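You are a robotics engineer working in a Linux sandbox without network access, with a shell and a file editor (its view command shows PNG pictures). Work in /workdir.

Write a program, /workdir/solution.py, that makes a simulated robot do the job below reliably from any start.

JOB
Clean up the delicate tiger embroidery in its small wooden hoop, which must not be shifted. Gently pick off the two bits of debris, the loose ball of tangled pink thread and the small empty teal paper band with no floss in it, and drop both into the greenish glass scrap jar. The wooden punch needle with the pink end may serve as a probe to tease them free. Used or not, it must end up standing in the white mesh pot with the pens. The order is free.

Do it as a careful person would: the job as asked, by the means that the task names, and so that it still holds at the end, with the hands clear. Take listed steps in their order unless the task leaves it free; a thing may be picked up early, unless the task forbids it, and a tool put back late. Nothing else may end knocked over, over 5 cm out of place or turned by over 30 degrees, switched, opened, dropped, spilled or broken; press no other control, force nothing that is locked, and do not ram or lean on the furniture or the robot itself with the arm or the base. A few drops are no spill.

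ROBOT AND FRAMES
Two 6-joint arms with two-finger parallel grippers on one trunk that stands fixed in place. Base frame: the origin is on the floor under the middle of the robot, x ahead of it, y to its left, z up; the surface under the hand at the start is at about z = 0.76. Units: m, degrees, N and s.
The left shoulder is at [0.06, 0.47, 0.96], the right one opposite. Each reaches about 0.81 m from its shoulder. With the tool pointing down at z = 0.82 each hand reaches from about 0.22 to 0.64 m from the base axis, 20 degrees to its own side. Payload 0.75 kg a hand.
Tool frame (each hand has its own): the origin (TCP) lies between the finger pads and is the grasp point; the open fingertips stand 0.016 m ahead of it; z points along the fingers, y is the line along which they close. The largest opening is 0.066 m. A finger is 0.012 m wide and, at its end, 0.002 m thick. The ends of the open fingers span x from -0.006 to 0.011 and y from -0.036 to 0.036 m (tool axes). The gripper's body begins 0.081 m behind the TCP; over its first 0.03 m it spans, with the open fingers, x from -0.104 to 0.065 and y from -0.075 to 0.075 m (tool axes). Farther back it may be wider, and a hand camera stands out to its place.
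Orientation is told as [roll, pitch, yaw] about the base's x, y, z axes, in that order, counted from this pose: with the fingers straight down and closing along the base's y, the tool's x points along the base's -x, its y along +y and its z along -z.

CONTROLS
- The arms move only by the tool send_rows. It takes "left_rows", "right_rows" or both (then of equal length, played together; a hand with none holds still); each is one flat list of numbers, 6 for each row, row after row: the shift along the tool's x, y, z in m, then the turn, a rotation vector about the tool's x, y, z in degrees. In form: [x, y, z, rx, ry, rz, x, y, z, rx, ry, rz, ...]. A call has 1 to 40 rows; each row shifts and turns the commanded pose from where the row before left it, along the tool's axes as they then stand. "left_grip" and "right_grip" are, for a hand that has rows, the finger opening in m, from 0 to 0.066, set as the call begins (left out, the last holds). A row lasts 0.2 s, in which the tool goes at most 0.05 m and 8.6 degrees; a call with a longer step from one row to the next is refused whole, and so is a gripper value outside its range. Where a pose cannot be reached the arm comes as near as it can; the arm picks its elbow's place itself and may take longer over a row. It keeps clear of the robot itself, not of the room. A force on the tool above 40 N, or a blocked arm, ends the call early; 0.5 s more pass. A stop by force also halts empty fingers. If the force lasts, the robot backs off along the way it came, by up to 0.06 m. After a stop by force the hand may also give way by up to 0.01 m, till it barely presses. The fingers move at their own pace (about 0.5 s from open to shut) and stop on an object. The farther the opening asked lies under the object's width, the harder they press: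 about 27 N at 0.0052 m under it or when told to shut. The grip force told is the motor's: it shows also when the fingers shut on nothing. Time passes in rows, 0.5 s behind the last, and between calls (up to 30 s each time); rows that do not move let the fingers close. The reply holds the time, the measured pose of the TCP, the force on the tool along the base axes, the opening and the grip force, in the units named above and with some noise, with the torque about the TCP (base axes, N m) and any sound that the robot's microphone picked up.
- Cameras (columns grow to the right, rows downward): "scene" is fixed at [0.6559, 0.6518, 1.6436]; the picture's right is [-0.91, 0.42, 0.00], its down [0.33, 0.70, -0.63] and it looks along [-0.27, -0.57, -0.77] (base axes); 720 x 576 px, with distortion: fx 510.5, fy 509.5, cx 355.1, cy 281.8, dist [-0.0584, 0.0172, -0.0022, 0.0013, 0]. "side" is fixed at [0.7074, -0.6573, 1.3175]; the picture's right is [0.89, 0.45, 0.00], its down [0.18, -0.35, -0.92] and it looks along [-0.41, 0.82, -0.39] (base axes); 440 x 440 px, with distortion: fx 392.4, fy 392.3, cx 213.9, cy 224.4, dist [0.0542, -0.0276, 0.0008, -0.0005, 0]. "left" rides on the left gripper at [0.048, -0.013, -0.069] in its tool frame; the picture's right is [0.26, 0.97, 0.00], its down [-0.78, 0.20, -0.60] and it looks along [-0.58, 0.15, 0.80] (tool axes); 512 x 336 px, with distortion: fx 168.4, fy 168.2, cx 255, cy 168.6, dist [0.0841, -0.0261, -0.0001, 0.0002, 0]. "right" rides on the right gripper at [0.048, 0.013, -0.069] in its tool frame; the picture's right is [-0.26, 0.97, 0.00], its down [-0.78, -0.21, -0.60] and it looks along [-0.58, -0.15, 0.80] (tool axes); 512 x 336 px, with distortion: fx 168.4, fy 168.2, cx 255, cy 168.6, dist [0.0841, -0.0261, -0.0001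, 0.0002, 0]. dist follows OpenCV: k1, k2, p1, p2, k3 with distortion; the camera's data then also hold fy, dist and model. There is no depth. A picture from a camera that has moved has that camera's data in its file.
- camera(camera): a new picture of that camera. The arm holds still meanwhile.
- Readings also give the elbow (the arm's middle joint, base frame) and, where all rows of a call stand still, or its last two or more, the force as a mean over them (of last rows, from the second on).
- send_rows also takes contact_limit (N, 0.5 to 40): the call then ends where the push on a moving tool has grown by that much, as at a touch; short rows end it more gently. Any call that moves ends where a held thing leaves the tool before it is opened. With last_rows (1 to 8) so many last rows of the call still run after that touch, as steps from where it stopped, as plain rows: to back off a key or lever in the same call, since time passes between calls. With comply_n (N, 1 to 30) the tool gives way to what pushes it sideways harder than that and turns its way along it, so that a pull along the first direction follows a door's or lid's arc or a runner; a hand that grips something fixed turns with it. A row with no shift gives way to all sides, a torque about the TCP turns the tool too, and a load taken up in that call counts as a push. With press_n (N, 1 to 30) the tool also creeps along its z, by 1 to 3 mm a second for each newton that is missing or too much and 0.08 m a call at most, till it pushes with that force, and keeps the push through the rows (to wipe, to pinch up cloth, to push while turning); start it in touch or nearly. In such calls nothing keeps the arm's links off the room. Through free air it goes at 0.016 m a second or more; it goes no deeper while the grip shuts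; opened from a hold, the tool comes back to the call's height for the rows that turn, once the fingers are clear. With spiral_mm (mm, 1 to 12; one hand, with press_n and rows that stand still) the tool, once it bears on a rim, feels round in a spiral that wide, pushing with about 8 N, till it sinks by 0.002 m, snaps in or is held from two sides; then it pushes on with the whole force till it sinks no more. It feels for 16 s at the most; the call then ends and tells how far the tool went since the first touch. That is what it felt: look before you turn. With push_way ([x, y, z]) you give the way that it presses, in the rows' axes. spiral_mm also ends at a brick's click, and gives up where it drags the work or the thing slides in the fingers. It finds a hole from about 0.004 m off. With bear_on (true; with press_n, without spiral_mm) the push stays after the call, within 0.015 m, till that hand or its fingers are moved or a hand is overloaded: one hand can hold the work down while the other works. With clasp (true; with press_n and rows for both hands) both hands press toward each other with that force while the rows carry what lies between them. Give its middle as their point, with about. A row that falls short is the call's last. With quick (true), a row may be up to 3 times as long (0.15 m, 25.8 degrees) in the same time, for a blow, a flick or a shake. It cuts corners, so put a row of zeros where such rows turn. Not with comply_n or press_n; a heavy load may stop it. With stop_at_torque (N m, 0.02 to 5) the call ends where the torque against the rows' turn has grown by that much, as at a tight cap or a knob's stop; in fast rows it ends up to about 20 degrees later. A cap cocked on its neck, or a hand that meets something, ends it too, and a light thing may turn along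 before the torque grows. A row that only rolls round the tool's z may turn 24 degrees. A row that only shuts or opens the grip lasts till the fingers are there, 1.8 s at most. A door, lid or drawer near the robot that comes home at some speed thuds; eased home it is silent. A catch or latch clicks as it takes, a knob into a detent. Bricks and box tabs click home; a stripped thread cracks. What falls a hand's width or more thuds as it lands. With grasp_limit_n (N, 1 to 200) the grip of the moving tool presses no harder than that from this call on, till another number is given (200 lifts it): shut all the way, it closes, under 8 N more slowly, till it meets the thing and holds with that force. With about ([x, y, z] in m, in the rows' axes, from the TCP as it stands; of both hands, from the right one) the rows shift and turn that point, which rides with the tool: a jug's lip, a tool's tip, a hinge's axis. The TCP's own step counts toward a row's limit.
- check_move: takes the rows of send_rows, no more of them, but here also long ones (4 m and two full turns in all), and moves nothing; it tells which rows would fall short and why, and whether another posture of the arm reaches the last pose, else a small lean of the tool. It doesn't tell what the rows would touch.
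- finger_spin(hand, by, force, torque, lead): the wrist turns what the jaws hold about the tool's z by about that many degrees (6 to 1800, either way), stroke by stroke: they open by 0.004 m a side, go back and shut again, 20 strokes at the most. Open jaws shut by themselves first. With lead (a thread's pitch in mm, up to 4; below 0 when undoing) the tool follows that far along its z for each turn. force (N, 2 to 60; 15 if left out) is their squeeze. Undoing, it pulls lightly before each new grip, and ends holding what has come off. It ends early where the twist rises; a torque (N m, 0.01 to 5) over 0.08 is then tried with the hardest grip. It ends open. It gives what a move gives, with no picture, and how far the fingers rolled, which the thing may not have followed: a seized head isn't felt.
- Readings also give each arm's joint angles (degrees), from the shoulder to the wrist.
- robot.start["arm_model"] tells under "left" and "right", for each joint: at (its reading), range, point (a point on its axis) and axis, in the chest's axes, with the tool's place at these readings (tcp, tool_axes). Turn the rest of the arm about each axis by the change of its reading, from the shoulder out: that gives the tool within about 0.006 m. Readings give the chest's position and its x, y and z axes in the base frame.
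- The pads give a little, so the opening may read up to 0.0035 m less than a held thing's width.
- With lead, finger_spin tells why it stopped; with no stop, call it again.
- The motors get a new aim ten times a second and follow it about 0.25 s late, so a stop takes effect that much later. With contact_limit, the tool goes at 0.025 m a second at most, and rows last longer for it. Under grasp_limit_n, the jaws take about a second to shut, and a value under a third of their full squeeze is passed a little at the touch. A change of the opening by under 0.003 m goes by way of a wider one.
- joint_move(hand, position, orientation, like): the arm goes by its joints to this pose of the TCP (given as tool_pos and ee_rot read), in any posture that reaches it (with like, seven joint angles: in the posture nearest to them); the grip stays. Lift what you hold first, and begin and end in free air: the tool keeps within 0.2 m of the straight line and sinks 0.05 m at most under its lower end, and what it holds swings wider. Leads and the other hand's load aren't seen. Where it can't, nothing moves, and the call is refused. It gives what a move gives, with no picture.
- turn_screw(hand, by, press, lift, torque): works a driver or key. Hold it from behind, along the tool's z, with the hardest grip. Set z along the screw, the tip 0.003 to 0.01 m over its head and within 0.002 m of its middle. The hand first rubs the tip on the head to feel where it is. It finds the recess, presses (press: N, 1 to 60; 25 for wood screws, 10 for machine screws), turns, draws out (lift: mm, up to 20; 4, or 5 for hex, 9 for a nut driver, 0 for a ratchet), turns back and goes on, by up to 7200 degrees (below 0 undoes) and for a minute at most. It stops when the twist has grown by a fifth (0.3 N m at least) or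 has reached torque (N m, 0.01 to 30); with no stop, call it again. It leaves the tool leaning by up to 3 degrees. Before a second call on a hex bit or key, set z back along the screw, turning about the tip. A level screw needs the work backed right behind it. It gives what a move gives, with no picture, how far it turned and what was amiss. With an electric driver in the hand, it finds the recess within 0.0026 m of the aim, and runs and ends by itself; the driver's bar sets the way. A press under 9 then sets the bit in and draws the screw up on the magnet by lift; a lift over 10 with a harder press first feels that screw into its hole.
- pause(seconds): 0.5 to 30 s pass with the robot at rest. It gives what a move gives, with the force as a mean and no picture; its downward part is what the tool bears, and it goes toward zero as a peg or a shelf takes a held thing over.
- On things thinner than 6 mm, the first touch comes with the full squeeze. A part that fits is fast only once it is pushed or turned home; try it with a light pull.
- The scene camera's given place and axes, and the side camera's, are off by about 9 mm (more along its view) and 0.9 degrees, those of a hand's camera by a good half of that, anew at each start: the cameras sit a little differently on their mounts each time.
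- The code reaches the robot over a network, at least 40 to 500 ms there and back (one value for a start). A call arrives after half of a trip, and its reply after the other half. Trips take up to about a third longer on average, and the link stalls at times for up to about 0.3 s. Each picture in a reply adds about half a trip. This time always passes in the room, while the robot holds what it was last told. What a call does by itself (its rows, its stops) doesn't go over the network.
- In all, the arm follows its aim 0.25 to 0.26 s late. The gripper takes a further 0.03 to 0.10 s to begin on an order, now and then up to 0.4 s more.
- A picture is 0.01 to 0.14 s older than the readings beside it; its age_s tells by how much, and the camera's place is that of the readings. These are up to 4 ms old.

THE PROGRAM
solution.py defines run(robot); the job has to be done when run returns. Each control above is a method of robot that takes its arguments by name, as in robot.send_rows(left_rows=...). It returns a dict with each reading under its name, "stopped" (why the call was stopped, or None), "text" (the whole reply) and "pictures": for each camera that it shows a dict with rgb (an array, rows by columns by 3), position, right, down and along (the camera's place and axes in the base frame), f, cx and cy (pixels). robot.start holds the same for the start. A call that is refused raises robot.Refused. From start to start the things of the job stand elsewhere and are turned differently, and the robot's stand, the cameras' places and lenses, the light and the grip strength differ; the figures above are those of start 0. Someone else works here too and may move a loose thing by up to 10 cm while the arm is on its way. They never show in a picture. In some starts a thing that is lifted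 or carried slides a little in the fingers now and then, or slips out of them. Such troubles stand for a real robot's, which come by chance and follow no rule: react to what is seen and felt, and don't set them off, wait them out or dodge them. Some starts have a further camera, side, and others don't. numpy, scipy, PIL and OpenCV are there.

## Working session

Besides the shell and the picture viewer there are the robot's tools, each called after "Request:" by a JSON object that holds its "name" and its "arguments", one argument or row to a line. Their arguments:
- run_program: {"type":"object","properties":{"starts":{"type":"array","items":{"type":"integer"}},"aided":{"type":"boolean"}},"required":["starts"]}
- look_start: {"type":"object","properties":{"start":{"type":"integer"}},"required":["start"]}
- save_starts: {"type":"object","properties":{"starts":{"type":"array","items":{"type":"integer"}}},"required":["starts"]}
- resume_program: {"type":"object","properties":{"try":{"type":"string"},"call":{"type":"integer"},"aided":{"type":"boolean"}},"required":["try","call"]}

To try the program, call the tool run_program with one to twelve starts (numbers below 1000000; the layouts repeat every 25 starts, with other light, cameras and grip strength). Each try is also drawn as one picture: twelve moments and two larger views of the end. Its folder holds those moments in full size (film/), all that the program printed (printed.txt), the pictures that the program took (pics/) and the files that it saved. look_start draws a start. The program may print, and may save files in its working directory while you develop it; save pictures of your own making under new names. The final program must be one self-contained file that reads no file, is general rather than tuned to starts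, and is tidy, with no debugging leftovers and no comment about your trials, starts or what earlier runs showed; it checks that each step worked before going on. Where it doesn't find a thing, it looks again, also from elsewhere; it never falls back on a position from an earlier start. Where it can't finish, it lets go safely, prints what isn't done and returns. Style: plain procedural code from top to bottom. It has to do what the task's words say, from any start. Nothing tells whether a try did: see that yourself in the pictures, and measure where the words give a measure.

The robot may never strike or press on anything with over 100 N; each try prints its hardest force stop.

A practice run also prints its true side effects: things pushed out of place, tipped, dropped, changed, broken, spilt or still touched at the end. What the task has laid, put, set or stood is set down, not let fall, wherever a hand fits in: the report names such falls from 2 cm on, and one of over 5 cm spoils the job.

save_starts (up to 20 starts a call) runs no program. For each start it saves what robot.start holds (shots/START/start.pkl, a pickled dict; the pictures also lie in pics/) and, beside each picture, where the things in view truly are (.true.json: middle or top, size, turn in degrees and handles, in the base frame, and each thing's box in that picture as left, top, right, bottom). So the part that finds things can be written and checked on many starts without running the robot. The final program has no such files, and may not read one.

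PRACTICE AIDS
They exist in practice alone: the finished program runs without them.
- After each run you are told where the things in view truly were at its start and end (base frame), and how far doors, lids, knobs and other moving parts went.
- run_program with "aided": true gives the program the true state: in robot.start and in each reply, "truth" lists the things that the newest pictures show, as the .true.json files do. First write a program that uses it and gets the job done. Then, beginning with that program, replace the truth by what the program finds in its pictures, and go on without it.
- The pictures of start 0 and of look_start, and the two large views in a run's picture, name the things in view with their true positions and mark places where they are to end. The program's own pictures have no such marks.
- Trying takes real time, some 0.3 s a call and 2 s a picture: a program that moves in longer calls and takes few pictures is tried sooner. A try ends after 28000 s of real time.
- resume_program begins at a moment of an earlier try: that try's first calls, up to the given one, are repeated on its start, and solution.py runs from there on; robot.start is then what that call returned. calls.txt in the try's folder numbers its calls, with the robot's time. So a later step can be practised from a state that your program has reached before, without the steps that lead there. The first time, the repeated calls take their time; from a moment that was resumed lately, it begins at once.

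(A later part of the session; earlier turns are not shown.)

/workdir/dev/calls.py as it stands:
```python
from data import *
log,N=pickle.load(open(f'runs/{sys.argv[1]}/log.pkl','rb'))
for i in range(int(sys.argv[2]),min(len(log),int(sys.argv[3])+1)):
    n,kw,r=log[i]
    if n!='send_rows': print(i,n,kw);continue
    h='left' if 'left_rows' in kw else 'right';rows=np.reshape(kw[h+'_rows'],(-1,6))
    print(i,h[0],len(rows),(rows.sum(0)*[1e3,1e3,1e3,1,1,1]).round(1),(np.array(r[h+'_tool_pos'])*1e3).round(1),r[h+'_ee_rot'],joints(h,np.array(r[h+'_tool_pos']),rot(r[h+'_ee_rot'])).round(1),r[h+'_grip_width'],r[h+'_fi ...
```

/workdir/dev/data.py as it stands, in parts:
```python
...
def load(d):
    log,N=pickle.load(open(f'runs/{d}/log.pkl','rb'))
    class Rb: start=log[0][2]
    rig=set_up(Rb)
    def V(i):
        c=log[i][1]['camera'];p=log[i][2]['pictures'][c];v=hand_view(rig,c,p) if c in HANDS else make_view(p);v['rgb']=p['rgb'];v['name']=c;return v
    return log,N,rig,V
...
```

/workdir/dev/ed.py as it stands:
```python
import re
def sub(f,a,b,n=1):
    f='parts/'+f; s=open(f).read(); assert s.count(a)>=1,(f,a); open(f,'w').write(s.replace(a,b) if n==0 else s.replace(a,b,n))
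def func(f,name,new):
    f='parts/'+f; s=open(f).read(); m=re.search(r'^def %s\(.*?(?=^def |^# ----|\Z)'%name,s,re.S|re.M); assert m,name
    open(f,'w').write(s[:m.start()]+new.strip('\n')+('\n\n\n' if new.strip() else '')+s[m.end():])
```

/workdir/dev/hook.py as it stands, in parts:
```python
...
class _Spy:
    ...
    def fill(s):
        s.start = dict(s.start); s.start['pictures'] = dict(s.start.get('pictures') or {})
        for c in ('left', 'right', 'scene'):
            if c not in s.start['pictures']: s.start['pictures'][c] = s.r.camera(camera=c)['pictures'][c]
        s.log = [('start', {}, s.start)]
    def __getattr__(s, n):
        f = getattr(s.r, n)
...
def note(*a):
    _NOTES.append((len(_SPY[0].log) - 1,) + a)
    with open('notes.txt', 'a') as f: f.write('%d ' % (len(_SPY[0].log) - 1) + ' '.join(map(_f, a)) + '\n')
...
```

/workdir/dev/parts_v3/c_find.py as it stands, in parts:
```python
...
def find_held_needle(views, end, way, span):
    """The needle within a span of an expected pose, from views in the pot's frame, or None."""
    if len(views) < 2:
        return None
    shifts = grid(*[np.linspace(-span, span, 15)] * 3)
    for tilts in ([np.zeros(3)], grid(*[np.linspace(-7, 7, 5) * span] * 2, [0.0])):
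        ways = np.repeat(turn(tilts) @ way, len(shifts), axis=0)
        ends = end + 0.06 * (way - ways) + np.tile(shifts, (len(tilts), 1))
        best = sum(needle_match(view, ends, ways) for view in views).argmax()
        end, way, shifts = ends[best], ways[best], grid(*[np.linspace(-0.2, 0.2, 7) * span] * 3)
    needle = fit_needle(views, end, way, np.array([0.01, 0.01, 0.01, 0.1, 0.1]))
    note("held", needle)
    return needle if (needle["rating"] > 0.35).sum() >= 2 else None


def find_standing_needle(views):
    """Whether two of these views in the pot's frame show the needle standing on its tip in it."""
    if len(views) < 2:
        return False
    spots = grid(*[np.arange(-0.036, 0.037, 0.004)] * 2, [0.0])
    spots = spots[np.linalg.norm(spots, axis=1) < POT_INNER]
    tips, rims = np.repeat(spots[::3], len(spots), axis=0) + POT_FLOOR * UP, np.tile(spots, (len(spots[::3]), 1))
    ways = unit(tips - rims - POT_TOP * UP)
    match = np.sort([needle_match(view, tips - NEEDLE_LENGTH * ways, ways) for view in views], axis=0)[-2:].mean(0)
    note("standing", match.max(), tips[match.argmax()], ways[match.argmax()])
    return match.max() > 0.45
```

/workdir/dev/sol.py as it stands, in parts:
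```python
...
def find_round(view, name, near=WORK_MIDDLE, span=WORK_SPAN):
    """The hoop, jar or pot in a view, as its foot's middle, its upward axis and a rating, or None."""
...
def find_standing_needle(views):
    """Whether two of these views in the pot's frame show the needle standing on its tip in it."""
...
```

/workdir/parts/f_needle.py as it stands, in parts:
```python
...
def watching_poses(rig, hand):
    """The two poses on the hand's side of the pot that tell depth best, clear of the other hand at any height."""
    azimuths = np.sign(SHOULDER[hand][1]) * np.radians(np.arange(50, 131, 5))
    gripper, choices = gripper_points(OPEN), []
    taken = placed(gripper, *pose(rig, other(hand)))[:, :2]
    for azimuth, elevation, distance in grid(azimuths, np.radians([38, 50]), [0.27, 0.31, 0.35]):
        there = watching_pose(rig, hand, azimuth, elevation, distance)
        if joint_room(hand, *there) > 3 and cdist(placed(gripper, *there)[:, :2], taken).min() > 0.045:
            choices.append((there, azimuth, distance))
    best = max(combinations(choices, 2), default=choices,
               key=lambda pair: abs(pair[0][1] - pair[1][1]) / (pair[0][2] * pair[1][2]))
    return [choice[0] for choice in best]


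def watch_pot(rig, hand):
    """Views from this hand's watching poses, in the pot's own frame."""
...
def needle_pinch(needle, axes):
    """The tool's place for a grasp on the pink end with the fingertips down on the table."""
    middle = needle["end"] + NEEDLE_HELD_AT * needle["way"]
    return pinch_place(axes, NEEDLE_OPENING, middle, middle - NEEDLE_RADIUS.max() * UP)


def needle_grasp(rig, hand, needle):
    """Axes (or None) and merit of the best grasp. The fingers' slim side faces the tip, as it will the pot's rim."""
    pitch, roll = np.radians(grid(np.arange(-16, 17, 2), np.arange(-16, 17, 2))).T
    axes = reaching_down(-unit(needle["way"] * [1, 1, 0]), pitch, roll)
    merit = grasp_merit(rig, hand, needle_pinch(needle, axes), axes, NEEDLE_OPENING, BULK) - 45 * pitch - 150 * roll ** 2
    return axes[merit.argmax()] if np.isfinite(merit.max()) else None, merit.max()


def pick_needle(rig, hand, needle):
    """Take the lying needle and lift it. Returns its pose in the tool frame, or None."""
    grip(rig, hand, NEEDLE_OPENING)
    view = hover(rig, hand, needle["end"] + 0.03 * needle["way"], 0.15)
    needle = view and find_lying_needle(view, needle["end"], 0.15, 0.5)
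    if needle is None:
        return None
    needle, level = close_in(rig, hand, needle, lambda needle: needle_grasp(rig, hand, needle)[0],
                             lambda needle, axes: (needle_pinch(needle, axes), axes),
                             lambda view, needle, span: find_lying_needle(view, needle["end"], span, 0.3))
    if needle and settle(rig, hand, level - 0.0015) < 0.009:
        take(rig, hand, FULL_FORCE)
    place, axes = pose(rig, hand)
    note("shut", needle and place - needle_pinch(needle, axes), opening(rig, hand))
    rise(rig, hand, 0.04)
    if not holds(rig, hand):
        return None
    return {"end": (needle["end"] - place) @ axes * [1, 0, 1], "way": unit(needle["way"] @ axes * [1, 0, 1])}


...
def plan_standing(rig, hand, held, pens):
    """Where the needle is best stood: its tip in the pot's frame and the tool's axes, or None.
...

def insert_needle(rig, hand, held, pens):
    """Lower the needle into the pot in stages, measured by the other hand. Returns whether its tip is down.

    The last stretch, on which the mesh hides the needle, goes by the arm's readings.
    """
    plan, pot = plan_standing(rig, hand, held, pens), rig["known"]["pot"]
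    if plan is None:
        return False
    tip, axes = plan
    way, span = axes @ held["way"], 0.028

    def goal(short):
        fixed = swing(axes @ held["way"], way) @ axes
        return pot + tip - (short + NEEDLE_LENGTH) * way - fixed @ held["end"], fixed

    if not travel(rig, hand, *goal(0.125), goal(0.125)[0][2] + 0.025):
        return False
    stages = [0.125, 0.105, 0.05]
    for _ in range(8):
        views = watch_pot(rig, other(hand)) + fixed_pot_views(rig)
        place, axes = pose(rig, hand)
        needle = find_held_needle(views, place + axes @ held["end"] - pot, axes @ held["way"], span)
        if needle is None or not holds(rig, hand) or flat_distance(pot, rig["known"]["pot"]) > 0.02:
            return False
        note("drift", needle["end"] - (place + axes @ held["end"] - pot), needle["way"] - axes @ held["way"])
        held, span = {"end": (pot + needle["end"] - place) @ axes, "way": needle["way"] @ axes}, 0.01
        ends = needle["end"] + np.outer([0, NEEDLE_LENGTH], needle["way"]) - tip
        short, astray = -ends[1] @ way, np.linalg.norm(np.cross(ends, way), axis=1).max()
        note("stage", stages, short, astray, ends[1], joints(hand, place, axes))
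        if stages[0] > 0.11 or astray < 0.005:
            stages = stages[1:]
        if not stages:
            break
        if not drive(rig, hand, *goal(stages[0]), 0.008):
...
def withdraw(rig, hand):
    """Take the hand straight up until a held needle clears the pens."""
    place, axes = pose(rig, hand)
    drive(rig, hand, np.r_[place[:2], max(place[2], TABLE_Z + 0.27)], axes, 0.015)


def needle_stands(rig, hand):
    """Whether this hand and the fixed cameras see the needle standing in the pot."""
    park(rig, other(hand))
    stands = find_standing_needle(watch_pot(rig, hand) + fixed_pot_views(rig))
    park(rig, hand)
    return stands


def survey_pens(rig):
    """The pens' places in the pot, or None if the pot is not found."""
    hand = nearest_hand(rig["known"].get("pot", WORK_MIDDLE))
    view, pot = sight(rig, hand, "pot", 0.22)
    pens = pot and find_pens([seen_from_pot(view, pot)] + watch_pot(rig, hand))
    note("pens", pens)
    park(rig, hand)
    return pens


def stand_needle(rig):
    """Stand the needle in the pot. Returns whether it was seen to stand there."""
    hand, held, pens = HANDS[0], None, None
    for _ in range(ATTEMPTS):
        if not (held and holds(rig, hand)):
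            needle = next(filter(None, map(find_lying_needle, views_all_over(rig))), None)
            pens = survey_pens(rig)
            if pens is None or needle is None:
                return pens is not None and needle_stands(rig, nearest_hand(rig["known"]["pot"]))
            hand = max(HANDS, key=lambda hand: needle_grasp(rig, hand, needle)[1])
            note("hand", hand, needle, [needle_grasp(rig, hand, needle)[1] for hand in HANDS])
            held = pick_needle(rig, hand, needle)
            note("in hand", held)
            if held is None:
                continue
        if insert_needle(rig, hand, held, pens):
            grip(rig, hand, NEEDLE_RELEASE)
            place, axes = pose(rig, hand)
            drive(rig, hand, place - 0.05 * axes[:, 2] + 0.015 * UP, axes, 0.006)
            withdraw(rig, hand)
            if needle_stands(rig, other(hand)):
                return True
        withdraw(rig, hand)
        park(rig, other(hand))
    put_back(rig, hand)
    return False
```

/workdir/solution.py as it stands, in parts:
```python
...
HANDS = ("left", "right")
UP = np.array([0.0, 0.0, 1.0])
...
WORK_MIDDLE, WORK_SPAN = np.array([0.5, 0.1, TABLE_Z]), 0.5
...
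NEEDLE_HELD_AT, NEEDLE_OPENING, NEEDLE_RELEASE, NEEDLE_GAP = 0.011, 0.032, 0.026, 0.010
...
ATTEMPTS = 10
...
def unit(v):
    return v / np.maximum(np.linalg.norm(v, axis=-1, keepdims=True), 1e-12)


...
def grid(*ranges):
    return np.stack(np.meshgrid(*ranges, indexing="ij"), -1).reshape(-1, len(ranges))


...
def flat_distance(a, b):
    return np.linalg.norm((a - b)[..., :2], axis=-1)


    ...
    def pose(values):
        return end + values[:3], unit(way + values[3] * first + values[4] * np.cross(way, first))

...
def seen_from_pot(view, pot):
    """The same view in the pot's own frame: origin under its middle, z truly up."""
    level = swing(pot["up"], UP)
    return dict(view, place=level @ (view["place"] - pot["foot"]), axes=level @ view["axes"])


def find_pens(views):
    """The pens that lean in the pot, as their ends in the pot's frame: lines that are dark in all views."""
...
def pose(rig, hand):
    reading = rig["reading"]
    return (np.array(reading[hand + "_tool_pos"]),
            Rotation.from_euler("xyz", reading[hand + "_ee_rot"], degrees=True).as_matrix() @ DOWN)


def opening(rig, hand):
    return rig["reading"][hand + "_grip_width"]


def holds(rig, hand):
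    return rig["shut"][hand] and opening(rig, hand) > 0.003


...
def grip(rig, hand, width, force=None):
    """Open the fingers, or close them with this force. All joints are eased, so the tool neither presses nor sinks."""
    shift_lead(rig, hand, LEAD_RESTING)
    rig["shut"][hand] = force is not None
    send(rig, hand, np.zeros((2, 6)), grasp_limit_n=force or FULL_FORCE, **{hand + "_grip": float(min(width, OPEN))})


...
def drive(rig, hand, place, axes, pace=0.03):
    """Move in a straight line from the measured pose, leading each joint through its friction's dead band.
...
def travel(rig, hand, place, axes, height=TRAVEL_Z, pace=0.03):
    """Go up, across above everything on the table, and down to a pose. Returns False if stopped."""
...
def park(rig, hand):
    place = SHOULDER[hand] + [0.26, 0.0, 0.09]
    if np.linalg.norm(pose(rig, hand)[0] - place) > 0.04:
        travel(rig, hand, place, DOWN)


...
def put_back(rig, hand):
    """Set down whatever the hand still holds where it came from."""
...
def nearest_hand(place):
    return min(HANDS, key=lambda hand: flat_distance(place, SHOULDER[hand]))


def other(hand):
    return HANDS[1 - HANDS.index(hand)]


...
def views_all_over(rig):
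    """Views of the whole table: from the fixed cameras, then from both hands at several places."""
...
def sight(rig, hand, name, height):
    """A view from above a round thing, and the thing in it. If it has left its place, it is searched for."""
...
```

```bash
cd /workdir && python3 - <<'E'
import sys; sys.path.insert(0,'dev')
from ed import *
sub('f_needle.py','grid(np.arange(-16, 17, 2), np.arange(-16, 17, 2))','grid(np.arange(-16, 27, 2), np.arange(-22, 23, 2))')
sub('f_needle.py','[0.27, 0.31, 0.35]','[0.27, 0.31, 0.35, 0.39]')
sub('f_needle.py','''def pick_needle(''','''def in_hand(needle, place, axes):
    """The needle's pose in the tool frame, once the fingers have centred it."""
    return {"end": (needle["end"] - place) @ axes * [1, 0, 1], "way": unit(needle["way"] @ axes * [1, 0, 1])}


def pick_needle(''')
sub('f_needle.py','''    if not holds(rig, hand):
        return None
    return {"end": (needle["end"] - place) @ axes * [1, 0, 1], "way": unit(needle["way"] @ axes * [1, 0, 1])}
''','''    return in_hand(needle, place, axes) if holds(rig, hand) else None
''')
sub('f_needle.py','flat_distance(pot, rig["known"]["pot"]) > 0.02','flat_distance(pot, rig["known"]["pot"]) > 0.04')
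sub('f_needle.py','''def insert_needle(rig, hand, held, pens):''','''def choose_hand(rig, needle, pens):
    """The hand with the best grasp on the needle, of those that can then stand it in the pot, or None."""
    grasps = {hand: needle_grasp(rig, hand, needle) for hand in HANDS}
    for hand in sorted(HANDS, key=lambda hand: -grasps[hand][1]):
        axes = grasps[hand][0]
        if axes is not None and plan_standing(rig, hand, in_hand(needle, needle_pinch(needle, axes), axes), pens):
            return hand
    return None


def insert_needle(rig, hand, held, tip, axes):''')
sub('f_needle.py','''    plan, pot = plan_standing(rig, hand, held, pens), rig["known"]["pot"]
    if plan is None:
        return False
    tip, axes = plan
    way, span = axes @ held["way"], 0.028
''','''    pot, way, span = rig["known"]["pot"], axes @ held["way"], 0.028
''')
func('f_needle.py','survey_pens','''def survey_pens(rig, hand):
    """The pens' places in the pot as this hand sees them, or None if the pot is not found."""
    park(rig, other(hand))
    view, pot = sight(rig, hand, "pot", 0.22)
    pens = pot and find_pens([seen_from_pot(view, pot)] + watch_pot(rig, hand))
    note("pens", pens)
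    park(rig, hand)
    return pens
''')
func('f_needle.py','needle_on_table','') if 0 else None
func('f_needle.py','stand_needle','''def stand_needle(rig):
    """Stand the needle in the pot. Returns whether it was seen to stand there."""
    hand, held = HANDS[0], None
    for _ in range(ATTEMPTS):
        watcher = other(hand) if holds(rig, hand) else nearest_hand(rig["known"].get("pot", WORK_MIDDLE))
        pens = survey_pens(rig, watcher)
        if pens is None:
            break
        if not holds(rig, hand):
            needle = next(filter(None, map(find_lying_needle, views_all_over(rig))), None)
            hand = needle and choose_hand(rig, needle, pens)
            note("hand", hand, needle)
            if hand is None:
                return needle is None and needle_stands(rig, watcher)
            held = pick_needle(rig, hand, needle)
            note("in hand", held)
        plan = held and plan_standing(rig, hand, held, pens)
        if not plan:
            put_back(rig, hand)
        elif insert_needle(rig, hand, held, *plan):
            grip(rig, hand, NEEDLE_RELEASE)
            place, axes = pose(rig, hand)
            drive(rig, hand, place - 0.05 * axes[:, 2] + 0.015 * UP, axes, 0.006)
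            withdraw(rig, hand)
            if needle_stands(rig, other(hand)):
                return True
        withdraw(rig, hand)
    return False
''')
E
python3 - <<'E'
s=open('/workdir/dev/hook.py').read()
s=s.replace("        s.log = [('start', {}, s.start)]\n    def __getattr__","        if globals().get('NO_SIDE'): s.start['pictures'].pop('side', None)\n        s.log = [('start', {}, s.start)]\n    def __getattr__")
open('/workdir/dev/hook.py','w').write(s)
open('/workdir/dev/noside.py','w').write('NO_SIDE = True\n')
E
sh dev/build.sh dev dev/noside.py; grep -n NO_SIDE solution.py; python3 -c "import ast;ast.parse(open('solution.py').read())"
```

```text
1167:NO_SIDE = True
1180:        if globals().get('NO_SIDE'): s.start['pictures'].pop('side', None)
```

Request:
{"name": "run_program", "arguments": {
  "starts": [67,71,50,52,54],
  "aided": true
}}

```text
start 67: the program ran to its end; ended at 378 s after 220 calls; force stops 0; side effects: none; picture: runs/044_start67/film.png
truly, at the start (base frame, m): thread tangle middle [0.654, 0.32, 0.781], turned 67.0 degrees; scrap jar middle [0.381, 0.154, 0.803], turned -118.0 degrees; empty skein band middle [0.646, 0.279, 0.775], turned -90.0 degrees; punch needle middle [0.414, -0.03, 0.769], turned -90.0 degrees; pen pot middle [0.35, -0.15, 0.809], turned -90.0 degrees; tiger embroidery hoop middle [0.664, 0.301, 0.767], turned -90.0 degrees; pen middle [0.343, -0.14, 0.823], turned 71.0 degrees; pen middle [0.35, -0.157, 0.823], turned -109.0 degrees; thread tangle middle [0.373, 0.139, 0.772], turned -118.0 degrees; thread tangle middle [0.398, 0.155, 0.772], turned -118.0 degrees; practice hoop middle [0.59, -0.098, 0.765], turned -70.0 degrees; floss cone middle [0.565, -0.27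, 0.824], turned -90.0 degrees; parked thread middle [0.642, 0.345, 0.773]; parked thread middle [0.645, 0.348, 0.773]; linen cloth middle [0.636, 0.334, 0.764]; parked thread middle [0.659, 0.347, 0.772]
truly, at the end (base frame, m): thread tangle middle [0.362, 0.159, 0.775], turned 91.0 degrees; scrap jar middle [0.381, 0.154, 0.803], turned -118.0 degrees; empty skein band middle [0.383, 0.157, 0.775], turned -111.0 degrees; punch needle middle [0.37, -0.161, 0.827], turned -129.0 degrees; pen pot middle [0.35, -0.15, 0.809], turned -90.0 degrees; tiger embroidery hoop middle [0.664, 0.301, 0.767], turned -90.0 degrees; winder crank middle [0.534, -0.48, 0.823], turned to 0.0 degrees (shut 0.0, open 360.0); winder chuck middle [0.565, -0.38, 0.806], turned to 0.0 degrees (shut 0.0, open 360.0); pen middle [0.35, -0.157, 0.823], turned -109.0 degrees; floss cone middle [0.565, -0.27, 0.824], turned -90.0 degrees; pen middle [0.343, -0.14, 0.823], turned 71.0 degrees; thread tangle middle [0.399, 0.155, 0.772], turned -118.0 degrees; thread tangle middle [0.374, 0.137, 0.772], turned -120.0 degrees; parked thread middle [0.642, 0.345, 0.773]; parked thread middle [0.644, 0.348, 0.773]; linen cloth middle [0.636, 0.334, 0.764]
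truly, parts that move: winder crank turns from 0 (shut) to 360 (open) degrees: 0 at the start, 0 to 0 on the way, 0 at the end; winder chuck turns from 0 (shut) to 360 (open) degrees: 0 at the start, 0 to 0 on the way, 0 at the end; hoop thumb screw turns from -360 (shut) to 360 (open) degrees: -0 at the start, -0 to -0 on the way, -0 at the end; practice hoop screw turns from -360 (shut) to 0 (open) degrees: 0 at the start, 0 to 0 on the way, 0 at the end
Done.

start 71: the program ran to its end; ended at 330 s after 210 calls; force stops 0; side effects: none; picture: runs/044_start71/film.png
truly, at the start (base frame, m): thread tangle middle [0.654, 0.32, 0.781], turned 67.0 degrees; scrap jar middle [0.396, 0.175, 0.803], turned -12.0 degrees; empty skein band middle [0.646, 0.279, 0.775], turned -90.0 degrees; punch needle middle [0.414, -0.03, 0.769], turned -90.0 degrees; pen pot middle [0.35, -0.15, 0.809], turned -90.0 degrees; tiger embroidery hoop middle [0.664, 0.301, 0.767], turned -90.0 degrees; pen middle [0.343, -0.14, 0.823], turned 71.0 degrees; pen middle [0.35, -0.157, 0.823], turned -109.0 degrees; thread tangle middle [0.391, 0.191, 0.772], turned -12.0 degrees; thread tangle middle [0.413, 0.171, 0.772], turned -12.0 degrees; linen cloth middle [0.636, 0.334, 0.764]; practice hoop middle [0.59, -0.098, 0.765], turned -70.0 degrees; hoop thumb screw middle [0.721, 0.325, 0.769], turned to -0.0 degrees (shut -360.0, open 360.0); floss cone middle [0.565, -0.27, 0.824], turned -90.0 degrees; butter floss skein middle [0.692, 0.454, 0.766], turned -90.0 degrees
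truly, at the end (base frame, m): thread tangle middle [0.381, 0.161, 0.775], turned 177.0 degrees; scrap jar middle [0.396, 0.175, 0.803], turned -12.0 degrees; empty skein band middle [0.398, 0.178, 0.778], turned -157.0 degrees; punch needle middle [0.371, -0.161, 0.827], turned -128.0 degrees; pen pot middle [0.35, -0.15, 0.809], turned -90.0 degrees; tiger embroidery hoop middle [0.664, 0.301, 0.766], turned -90.0 degrees; winder crank middle [0.534, -0.48, 0.823], turned to 0.0 degrees (shut 0.0, open 360.0); winder chuck middle [0.565, -0.38, 0.806], turned to 0.0 degrees (shut 0.0, open 360.0); pen middle [0.35, -0.157, 0.823], turned -109.0 degrees; floss cone middle [0.565, -0.27, 0.824], turned -90.0 degrees; pen middle [0.343, -0.14, 0.823], turned 71.0 degrees; thread tangle middle [0.391, 0.191, 0.772], turned -11.0 degrees; thread tangle middle [0.413, 0.171, 0.772], turned -13.0 degrees; linen cloth middle [0.636, 0.334, 0.764]
truly, parts that move: hoop thumb screw turns from -360 (shut) to 360 (open) degrees: -0 at the start, -0 to -0 on the way, -0 at the end; winder crank turns from 0 (shut) to 360 (open) degrees: 0 at the start, 0 to 0 on the way, 0 at the end; winder chuck turns from 0 (shut) to 360 (open) degrees: 0 at the start, 0 to 0 on the way, 0 at the end; practice hoop screw turns from -360 (shut) to 0 (open) degrees: 0 at the start, 0 to 0 on the way, 0 at the end
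Done.

start 50: the program ran to its end; ended at 351 s after 222 calls; force stops 0; side effects: none; picture: runs/044_start50/film.png
truly, at the start (base frame, m): thread tangle middle [0.654, 0.37, 0.781], turned 67.0 degrees; scrap jar middle [0.425, 0.175, 0.803], turned 156.0 degrees; empty skein band middle [0.646, 0.33, 0.775], turned -90.0 degrees; punch needle middle [0.414, 0.02, 0.769], turned -90.0 degrees; pen pot middle [0.35, -0.1, 0.809], turned -90.0 degrees; tiger embroidery hoop middle [0.664, 0.352, 0.767], turned -90.0 degrees; pen middle [0.343, -0.09, 0.823], turned 71.0 degrees; pen middle [0.35, -0.107, 0.823], turned -109.0 degrees; thread tangle middle [0.427, 0.158, 0.772], turned 156.0 degrees; thread tangle middle [0.409, 0.182, 0.772], turned 156.0 degrees; floss cone middle [0.565, -0.22, 0.824], turned -90.0 degrees; practice hoop middle [0.59, -0.048, 0.765], turned -70.0 degrees
truly, at the end (base frame, m): thread tangle middle [0.439, 0.19, 0.775], turned -171.0 degrees; scrap jar middle [0.425, 0.175, 0.803], turned 156.0 degrees; empty skein band middle [0.422, 0.173, 0.777], turned -152.0 degrees; punch needle middle [0.371, -0.113, 0.828], turned -119.0 degrees; pen pot middle [0.35, -0.1, 0.809], turned -90.0 degrees; tiger embroidery hoop middle [0.664, 0.352, 0.767], turned -90.0 degrees; winder crank middle [0.534, -0.43, 0.823], turned to 0.0 degrees (shut 0.0, open 360.0); thread tangle middle [0.409, 0.182, 0.772], turned 156.0 degrees; floss cone middle [0.565, -0.22, 0.824], turned -90.0 degrees; parked thread middle [0.642, 0.396, 0.773]; pen middle [0.35, -0.107, 0.823], turned -109.0 degrees; thread tangle middle [0.427, 0.158, 0.772], turned 156.0 degrees; parked thread middle [0.645, 0.399, 0.773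]; linen cloth middle [0.636, 0.384, 0.764]; pen middle [0.343, -0.09, 0.823], turned 71.0 degrees
truly, parts that move: winder crank turns from 0 (shut) to 360 (open) degrees: 0 at the start, 0 to 0 on the way, 0 at the end; winder chuck turns from 0 (shut) to 360 (open) degrees: 0 at the start, 0 to 0 on the way, 0 at the end; hoop thumb screw turns from -360 (shut) to 360 (open) degrees: -0 at the start, -0 to -0 on the way, -0 at the end; practice hoop screw turns from -360 (shut) to 0 (open) degrees: 0 at the start, 0 to 0 on the way, 0 at the end
Done.

start 52: the program ran to its end; ended at 381 s after 214 calls; force stops 0; side effects: none; picture: runs/044_start52/film.png
truly, at the start (base frame, m): thread tangle middle [0.654, 0.37, 0.781], turned 67.0 degrees; scrap jar middle [0.427, 0.143, 0.803], turned -27.0 degrees; empty skein band middle [0.646, 0.33, 0.775], turned -90.0 degrees; punch needle middle [0.414, 0.02, 0.769], turned -90.0 degrees; pen pot middle [0.35, -0.1, 0.809], turned -90.0 degrees; tiger embroidery hoop middle [0.664, 0.352, 0.767], turned -90.0 degrees; pen middle [0.343, -0.09, 0.823], turned 71.0 degrees; pen middle [0.35, -0.107, 0.823], turned -109.0 degrees; thread tangle middle [0.426, 0.16, 0.772], turned -27.0 degrees; thread tangle middle [0.442, 0.135, 0.772], turned -27.0 degrees; linen cloth middle [0.636, 0.384, 0.764]; parked thread middle [0.645, 0.399, 0.773]; floss cone middle [0.565, -0.22, 0.824], turned -90.0 degrees; practice hoop middle [0.59, -0.048, 0.765], turned -70.0 degrees; hoop thumb screw middle [0.721, 0.376, 0.769], turned to -0.0 degrees (shut -360.0, open 360.0)
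truly, at the end (base frame, m): thread tangle middle [0.411, 0.131, 0.775], turned -174.0 degrees; scrap jar middle [0.427, 0.143, 0.803], turned -27.0 degrees; empty skein band middle [0.429, 0.143, 0.781], turned -152.0 degrees; punch needle middle [0.371, -0.11, 0.827], turned -115.0 degrees; pen pot middle [0.35, -0.1, 0.809], turned -90.0 degrees; tiger embroidery hoop middle [0.664, 0.352, 0.767], turned -90.0 degrees; winder crank middle [0.534, -0.43, 0.823], turned to 0.0 degrees (shut 0.0, open 360.0); winder chuck middle [0.565, -0.33, 0.806], turned to 0.0 degrees (shut 0.0, open 360.0); floss cone middle [0.565, -0.22, 0.824], turned -90.0 degrees; thread tangle middle [0.426, 0.16, 0.772], turned -27.0 degrees; pen middle [0.35, -0.107, 0.823], turned -109.0 degrees; parked thread middle [0.645, 0.399, 0.773]; linen cloth middle [0.636, 0.384, 0.764]; pen middle [0.343, -0.09, 0.823], turned 71.0 degrees
truly, parts that move: hoop thumb screw turns from -360 (shut) to 360 (open) degrees: -0 at the start, -0 to -0 on the way, 0 at the end; winder crank turns from 0 (shut) to 360 (open) degrees: 0 at the start, 0 to 0 on the way, 0 at the end; winder chuck turns from 0 (shut) to 360 (open) degrees: 0 at the start, 0 to 0 on the way, 0 at the end; practice hoop screw turns from -360 (shut) to 0 (open) degrees: 0 at the start, 0 to 0 on the way, 0 at the end
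Done.

start 54: the program ran to its end; ended at 344 s after 199 calls; force stops 0; side effects: none; picture: runs/044_start54/film.png
truly, at the start (base frame, m): thread tangle middle [0.654, 0.37, 0.781], turned 67.0 degrees; scrap jar middle [0.434, 0.245, 0.803], turned 135.0 degrees; empty skein band middle [0.646, 0.33, 0.775], turned -90.0 degrees; punch needle middle [0.414, 0.02, 0.769], turned -90.0 degrees; pen pot middle [0.35, -0.1, 0.809], turned -90.0 degrees; tiger embroidery hoop middle [0.664, 0.352, 0.767], turned -90.0 degrees; pen middle [0.343, -0.09, 0.823], turned 71.0 degrees; pen middle [0.35, -0.107, 0.823], turned -109.0 degrees; thread tangle middle [0.422, 0.257, 0.772], turned 135.0 degrees; thread tangle middle [0.43, 0.229, 0.772], turned 135.0 degrees; practice hoop middle [0.59, -0.048, 0.765], turned -70.0 degrees; floss cone middle [0.565, -0.22, 0.824], turned -90.0 degrees; parked thread middle [0.645, 0.399, 0.773]; linen cloth middle [0.636, 0.384, 0.764]
truly, at the end (base frame, m): thread tangle middle [0.445, 0.26, 0.775], turned 10.0 degrees; scrap jar middle [0.434, 0.245, 0.803], turned 135.0 degrees; empty skein band middle [0.433, 0.245, 0.786], turned -143.0 degrees; punch needle middle [0.371, -0.11, 0.827], turned -100.0 degrees; pen pot middle [0.35, -0.1, 0.809], turned -90.0 degrees; tiger embroidery hoop middle [0.664, 0.352, 0.767], turned -90.0 degrees; winder crank middle [0.534, -0.43, 0.823], turned to 0.0 degrees (shut 0.0, open 360.0); thread tangle middle [0.421, 0.257, 0.772], turned 135.0 degrees; winder chuck middle [0.565, -0.33, 0.806], turned to 0.0 degrees (shut 0.0, open 360.0); thread tangle middle [0.43, 0.228, 0.772], turned 137.0 degrees; floss cone middle [0.565, -0.22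, 0.824], turned -90.0 degrees; pen middle [0.35, -0.107, 0.823], turned -109.0 degrees; parked thread middle [0.645, 0.399, 0.773]; pen middle [0.343, -0.09, 0.823], turned 71.0 degrees; linen cloth middle [0.636, 0.384, 0.764]
truly, parts that move: winder crank turns from 0 (shut) to 360 (open) degrees: 0 at the start, 0 to 0 on the way, 0 at the end; winder chuck turns from 0 (shut) to 360 (open) degrees: 0 at the start, 0 to 0 on the way, 0 at the end; hoop thumb screw turns from -360 (shut) to 360 (open) degrees: -0 at the start, -0 to -0 on the way, 0 at the end; practice hoop screw turns from -360 (shut) to 0 (open) degrees: 0 at the start, 0 to 0 on the way, 0 at the end
Done.
```

```bash
cd /workdir && sed -i "s/out.append('\\\\n     '+n\[2\])/out.append('\\\\n     '+str(n[2]))/" dev/rep.py; python3 dev/rep.py 044; mkdir -p dev/good1 && cp -r parts dev/good1/
```

```text
start50 thread top 10 | e-1.4 e-1.8 e-0.4 tangle[3] gap 2.9 w 22.1 lift(tilt 0.3 miss 0) jar:220 e4.4 e-1.6 e-0.0 band[3] gap 3.0 w 26.2 lift(tilt 0.4 miss 0) jar:162 plan [ 9. -6.] gap 1.1 free 1.6 [-25.   6.] 
     left e1.8 e1.0 needle[3] w 17.1 held [-3.9  9.8] slope -4 plan [12. -9.] gap 5.1 free 6.4 [-25.   6.] r0.69 st137/8.6 r0.74 st107/2.3 r0.67 st48/3.7 in [ 1.6 -0.5 -0.1] stand 0.53
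start52 thread top 11 | e-1.1 tangle[4] gap 1.4 w 21.8 lift(tilt 0.7 miss 0) jar:231 e0.4 band[3] gap 3.4 w 25.8 lift(tilt 0.6 miss 0) jar:336 plan [12. -9.] gap 4.1 free 9.6 [-25.   6.] 
     left e5.1 e2.0 e3.2 e1.5 e3.1 e-1.2 needle[3] w 17.7 held [-6.2  7.8] slope -7 plan [12. -6.] gap 2.6 free 3.0 [-20.   6.] r0.89 st131/40.7 r0.89 st106/1.9 r0.89 st48/1.4 in [ 0.3 -0.5  0.2] stand 0.63
start54 thread top 10 | e0.0 tangle[3] gap 2.6 w 22.3 lift(tilt 0.3 miss 1) jar:237 e-0.2 band[3] gap 2.6 w 26.2 lift(tilt 0.5 miss 0) jar:370 plan [12. -6.] gap 6.7 free 7.8 [-15.   6.] 
     left e0.4 needle[3] w 16.8 held [-5.5  9.6] slope -2 plan [12. -6.] gap 6.7 free 8.9 [-15.   6.] r0.86 st128/9.5 r0.79 st106/2.1 r0.84 st49/1.9 in [-0.1 -0.6  0.2] stand 0.61
start67 thread top 10 | e0.5 tangle[4] gap 2.9 w 21.8 lift(tilt 0.5 miss 0) jar:152 e-1.8 e-1.8 e1.7 e1.0 band[3] gap 3.4 w 25.8 lift(tilt 0.3 miss 0) jar:227 plan [12. -9.] gap 5.2 free 6.0 [-20.   6.] 
     right e2.5 e1.1 needle[3] w 17.6 held [-7.3 10. ] slope -2 plan [12. -9.] gap 5.2 free 6.2 [-20.   6.] r0.76 st117/18.9 r0.79 st110/2.9 r0.79 st49/3.1 in [-1.3  0.5 -0.3] stand 0.88
start71 thread top 26 | e1.1 e-0.3 tangle[3] gap 2.1 w 22.1 lift(tilt 0.5 miss 0) jar:189 e1.0 band[3] gap 0.7 w 26.0 lift(tilt 0.3 miss 0) jar:331 plan [12. -6.] gap 6.7 free 5.8 [-15.   6.] 
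     right e0.8 needle[3] w 17.7 held [-6.4  9.5] slope -1 plan [12. -6.] gap 6.7 free 8.8 [-15.   6.] r0.83 st110/21.2 r0.73 st107/3.2 r0.86 st49/6.3 r0.83 st50/1.6 in [ 0.8 -1.7  1. ] stand 0.92
```

```bash
cd /workdir && for r in 044_start71 042_start35 044_start52; do grep -E "shut (paper|thread)" runs/$r/notes.txt | while read n rest; do echo $r $rest; python3 dev/calls.py $r $((n-5)) $((n+1)) | cut -c1-170; done; done
cat > dev/t27.py <<'E'
from data import *
import sol
last=[None];sol.note=lambda *a:last.__setitem__(0,a)
for f in sorted(glob.glob('runs/04[24]*/log.pkl')):
    log,N,rig,V=load(f[5:-8])
    pot=np.array([t['centre'] for t in log[0][2]['truth'] if t['name']=='pen pot'][0]);pot[2]=.76
    c=[n[0] for n in N if n[1]=='pens'][0]
    cams=[i for i in range(c+1) if log[i][0]=='camera']
    idx=cams[-2:]+[i for i in cams if log[i][1]['camera']=='scene'][-1:]+[i for i in cams if log[i][1]['camera']=='side'][-1:]
    vs=[V(i) for i in idx];vs=[seen_from_pot(v,p) for v in vs for p in [find_round(v,'pot',pot,.08)] if p]
    find_standing_needle(vs);print(f[9:-8],len(vs),'%.2f'%last[0][1],'true %.2f'%[n[2] for n in N if n[1]=='standing'][0],flush=True)
E
python3 dev/t27.py
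```

```text
044_start71 shut thread tangle 0.002149 0.0221 2.2
37 l 2 [ 0.4 -0.2  0.7  0.1  0.  -0. ] [655.5 320.4 792.7] [0.1, -22.4, -67.4] [ -8.   20.9  38.7 -21.7  62.1  68. ] 0.0381 0.1 [-19.6, 3.1, 1.8] 
38 l 2 [ 0.4 -0.2  0.7  0.1  0.  -0. ] [654.8 320.3 792.7] [-0.1, -22.3, -67.4] [ -8.   20.9  38.6 -21.7  62.3  67.9] 0.0381 0.1 [2.4, 0.2, 3.0] 
39 l 2 [ 0.4 -0.2  0.7  0.1  0.  -0. ] [654.5 320.5 791. ] [-0.1, -22.3, -67.3] [ -8.   20.9  38.9 -21.7  62.   68. ] 0.0381 0.0 [4.8, -1.2, 2.6] 
40 l 2 [ -6.4   2.9 -11.   -0.9  -0.6   0.4] [654.7 319.8 791. ] [-0.2, -22.5, -67.3] [ -8.   20.8  38.8 -22.   62.1  68.1] 0.0381 0.2 [-5.0, -0.4, -2.0] 
41 pause {'seconds': 0.8}
42 l 2 [0. 0. 0. 0. 0. 0.] [654.4 320.5 790.8] [-0.1, -22.3, -67.5] [ -8.   20.8  38.8 -21.8  62.1  68.2] 0.0221 2.2 [10.9, -2.1, -0.1] 
43 l 7 [-10.9   5.  -18.8  -1.6  -1.    0.7] [656.7 320.5 797.2] [0.5, -22.6, -67.5] [ -8.   21.4  38.7 -21.7  62.   67.9] 0.0218 1.2 [6.0, -1.0, -6.3] 
044_start71 shut paper band 0.000731 0.026 6.9
94 l 2 [ 1.5  0.5  2.7 -0.2  0.2  0.1] [647.1 278.8 795.2] [1.0, -18.2, 18.1] [-22.   21.9  39.1  14.3  60.1 -46.1] 0.0379 0.1 [-20.5, 8.6, 3.8] 
95 l 2 [ 0.9  0.3  1.5 -0.1  0.1  0. ] [646.6 279.  794.2] [1.0, -18.1, 18.0] [-22.   21.9  39.3  14.2  59.9 -45.9] 0.0379 0.0 [-13.0, 4.8, 3.8] 
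96 l 2 [ 0.6  0.2  1.1 -0.1  0.1  0. ] [646.3 279.1 792.7] [1.2, -17.9, 18.0] [-22.   21.6  39.   14.2  60.3 -45.9] 0.0379 0.1 [-23.0, 9.3, 2.8] 
97 l 2 [-4.8 -1.5 -8.6  0.6 -0.7 -0.2] [646.6 280.1 792.9] [1.4, -18.1, 17.9] [-22.   21.7  39.1  14.5  60.2 -46. ] 0.0379 0.1 [6.9, -3.1, 0.3] 
98 pause {'seconds': 0.8}
99 l 2 [0. 0. 0. 0. 0. 0.] [645.7 279.7 789.7] [1.1, -17.9, 17.8] [-21.9  21.7  39.7  14.2  59.5 -45.8] 0.026 6.9 [-6.3, 2.4, 1.1] 
100 l 7 [-11.   -3.4 -19.3   1.2  -1.5  -0.4] [647.9 280.2 800.1] [0.8, -18.7, 18.1] [-21.9  22.7  39.8  14.6  59.7 -46.1] 0.026 6.6 [28.3, -11.7, -6.2] 
042_start35 shut thread tangle -7.334e-05 0.0239 1.7
33 pause {'seconds': 0.8}
34 l 2 [ 2.5 -1.4  5.   0.4  0.2 -0.2] [656.8 369.7 798.6] [1.1, -19.9, -67.9] [ -3.9  22.4  39.9 -19.4  63.8  71.1] 0.0378 0.0 [5.7, 0.2, 3.4] 
35 l 2 [ 1.5 -0.9  3.   0.3  0.1 -0.1] [654.5 369.9 794.2] [0.5, -19.6, -67.9] [ -3.9  22.1  40.  -19.3  64.1  71.2] 0.0378 0.1 [-25.0, 1.2, 2.6] 
36 l 2 [-4.2  2.4 -8.5 -0.8 -0.4  0.3] [654.5 370.3 794.2] [0.6, -19.5, -67.9] [ -3.9  22.1  40.1 -19.2  64.   71.2] 0.0378 0.2 [-11.8, 1.4, -1.2] 
37 pause {'seconds': 0.8}
38 l 2 [0. 0. 0. 0. 0. 0.] [655.1 370.1 792.4] [0.8, -19.6, -67.8] [ -3.9  22.   40.3 -19.3  63.4  71.2] 0.0239 1.7 [22.8, -1.7, 0.0] 
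39 l 7 [ -9.6   5.5 -19.2  -1.7  -0.9   0.6] [658.1 370.  801. ] [1.3, -19.7, -67.8] [ -4.   22.4  39.3 -19.   64.2  70.6] 0.0216 2.1 [19.4, -0.5, -5.2] 
042_start35 shut paper band 0.003584 0.0259 7
94 l 2 [ 2.   0.9  4.3 -0.2  0.4  0. ] [647.1 332.4 795.3] [-2.5, -11.9, 20.2] [-14.8  24.1  42.4   5.4  60.6 -36.9] 0.0381 0.0 [-22.6, 6.2, 1.8] 
95 l 2 [ 1.6  0.8  3.5 -0.2  0.3  0. ] [648.3 332.3 795.7] [-2.6, -12.1, 20.2] [-14.7  24.   42.2   5.5  60.5 -36.9] 0.0381 0.1 [-1.4, 0.2, 3.9] 
96 l 2 [ 1.2  0.6  2.7 -0.2  0.2  0. ] [646.8 333.  791.6] [-2.5, -12.2, 20.1] [-14.8  24.1  43.2   5.6  59.6 -37. ] 0.0381 0.1 [-7.7, 2.2, 2.9] 
97 l 2 [-4.5 -2.  -9.7  0.6 -0.8 -0.1] [646.4 333.2 792.8] [-2.3, -12.0, 20.1] [-14.8  24.1  42.9   5.7  60.1 -37. ] 0.0381 0.0 [-17.4, 5.0, -0.4] 
98 pause {'seconds': 0.8}
99 l 2 [0. 0. 0. 0. 0. 0.] [646.6 332.9 793. ] [-2.4, -12.0, 20.2] [-14.8  24.1  42.8   5.6  60.1 -37. ] 0.0259 7.0 [-11.9, 2.8, 0.2] 
100 l 7 [ -9.2  -4.2 -19.9   1.1  -1.7  -0.2] [648.3 332.7 797.6] [-2.5, -12.4, 20.3] [-14.8  24.4  42.5   5.8  60.4 -37.2] 0.0259 6.0 [24.9, -6.2, -5.1] 
044_start52 shut thread tangle 0.001424 0.0218 1.6
30 l 2 [ 1.2 -0.9  2.7  0.2  0.1 -0.1] [654.2 364.2 796.4] [3.7, -14.9, -66.1] [ -6.5  23.7  41.8 -12.4  61.5  64. ] 0.0382 0.0 [-2.4, 0.6, 3.7] 
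31 l 2 [ 0.6 -0.5  1.5  0.1  0.1 -0. ] [654.2 363.7 795.6] [3.6, -14.9, -66.1] [ -6.5  23.5  41.6 -12.4  61.6  64. ] 0.0382 0.0 [1.9, 0.6, 4.5] 
32 l 2 [ 0.5 -0.4  1.1  0.1  0.1 -0. ] [653.1 363.9 791.8] [3.4, -14.7, -66.1] [ -6.6  23.2  41.8 -12.4  61.4  64.1] 0.0382 0.1 [-4.6, -0.4, 2.7] 
33 l 2 [-3.7  2.7 -8.7 -0.8 -0.5  0.2] [652.6 363.8 791.9] [3.2, -14.6, -66.0] [ -6.6  23.2  41.7 -12.3  61.7  64. ] 0.0382 0.0 [-6.7, 2.0, -0.9] 
34 pause {'seconds': 0.8}
35 l 2 [0. 0. 0. 0. 0. 0.] [652.7 363.5 791.8] [3.2, -14.7, -66.1] [ -6.6  23.2  41.7 -12.5  61.7  64.1] 0.0218 1.6 [19.4, -2.9, 1.0] 
36 l 7 [ -8.3   6.2 -19.7  -1.7  -1.1   0.4] [652.8 363.5 794.5] [3.3, -14.7, -66.0] [ -6.6  23.5  41.8 -12.4  61.8  63.9] 0.0215 1.5 [0.4, -0.4, -8.4] 
044_start52 shut paper band 0.003415 0.0258 7.3
89 l 2 [ 0.5  0.2  0.9 -0.1  0.1  0. ] [648.4 322.9 796.9] [-2.2, -15.6, 19.6] [-16.4  25.5  45.5   8.8  56.3 -39.7] 0.0377 0.1 [-1.2, -1.5, 4.8] 
90 l 2 [ 0.5  0.2  0.9 -0.1  0.1  0. ] [648.8 322.7 796. ] [-2.3, -15.7, 19.5] [-16.4  25.5  45.6   8.7  56.1 -39.6] 0.0377 0.0 [8.7, -2.6, 3.4] 
91 l 2 [ 0.4  0.2  0.7 -0.   0.1  0. ] [647.1 324.5 793.7] [-1.8, -15.4, 19.4] [-16.4  25.4  45.8   9.   56.3 -39.6] 0.0377 0.0 [-21.5, 7.6, 2.1] 
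92 l 2 [-5.1 -2.  -9.8  0.6 -0.8 -0.1] [647.5 324.2 794.9] [-1.7, -15.4, 19.4] [-16.4  25.3  45.4   9.   56.6 -39.7] 0.0377 0.0 [-17.9, 6.8, -1.4] 
93 pause {'seconds': 0.8}
94 l 2 [0. 0. 0. 0. 0. 0.] [648.3 323.9 795.6] [-1.9, -15.5, 19.5] [-16.4  25.3  45.3   8.9  56.6 -39.7] 0.0258 7.3 [0.4, 0.7, 0.8] 
95 l 7 [-10.2  -4.  -19.4   1.1  -1.7  -0.3] [650.1 322.9 801.4] [-2.3, -16.0, 19.6] [-16.4  25.8  45.2   8.9  56.5 -39.7] 0.0258 7.6 [14.2, -4.4, -6.0] 
start35 4 0.05 true 0.59
start37 4 0.10 true 0.71
start38 4 0.10 true 0.61
start39 4 0.05 true 0.68
start42 4 0.10 true 0.86
start46 4 0.10 true 0.84
start50 3 0.05 true 0.53
start52 3 0.05 true 0.63
start54 3 0.09 true 0.61
start67 3 0.05 true 0.88
start71 3 0.07 true 0.92
```

```bash
cd /workdir && python3 - <<'E'
import sys; sys.path.insert(0,'dev')
from ed import *
sub('c_find.py','return match.max() > 0.45','return match.max() > 0.3')
sub('c_find.py','''    shifts = grid(*[np.linspace(-span, span, 15)] * 3)
    for tilts in ([np.zeros(3)], grid(*[np.linspace(-7, 7, 5) * span] * 2, [0.0])):''','''    shifts = grid(*[np.linspace(-span, span, 21)] * 3)
    for tilts in ([np.zeros(3)], grid(*[np.linspace(-6, 6, 7) * span] * 2, [0.0])):''')
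sub('c_find.py','np.linspace(-0.2, 0.2, 7) * span','np.linspace(-0.15, 0.15, 7) * span')
sub('f_needle.py','axes @ held["way"], 0.028','axes @ held["way"], 0.045')
sub('f_needle.py','''    if not travel(rig, hand, *goal(0.125), goal(0.125)[0][2] + 0.025):
        return False
    stages = [0.125, 0.105, 0.05]
''','''    stages = [0.135, 0.105, 0.05]
    if not travel(rig, hand, *goal(stages[0]), goal(stages[0])[0][2] + 0.015):
        return False
''')
sub('f_needle.py','needle["way"] @ axes}, 0.01','needle["way"] @ axes}, 0.016')
E
cat > dev/slip.py <<'E'
# dev only: lets things slip once, at a random place of the carry
_rng = np.random.default_rng(); _slipped = {}
_drop, _insert = drop_in_jar, insert_needle
def _slip(rig, hand, goal, share, z):
    place, axes = pose(rig, hand)
    drive(rig, hand, np.r_[(place + share * (goal - place))[:2], z], axes)
    r = rig["robot"]
    r.send_rows(**{hand + "_rows": [0.0] * 12, hand + "_grip": min(opening(rig, hand) + 0.02, .066)})
    rig["reading"] = r.send_rows(**{hand + "_rows": [0.0] * 30, hand + "_grip": 0.0})
    note("SLIP", share, pose(rig, hand)[0])
def drop_in_jar(rig, hand):
    key = "band" if opening(rig, hand) > .0248 else "tangle"
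    if key not in _slipped:
        _slipped[key] = 1; _slip(rig, hand, rig["known"]["jar"], _rng.uniform(0.15, 0.7), _rng.uniform(.87, .93))
    return _drop(rig, hand)
def insert_needle(rig, hand, *a):
    if "n" not in _slipped:
        _slipped["n"] = 1; _slip(rig, hand, rig["known"]["pot"], _rng.uniform(0, 0.1), _rng.uniform(.82, .92))
    return _insert(rig, hand, *a)
E
sh dev/build.sh dev dev/slip.py; python3 -c "import ast;ast.parse(open('solution.py').read())"
```

```text
(no output)
```

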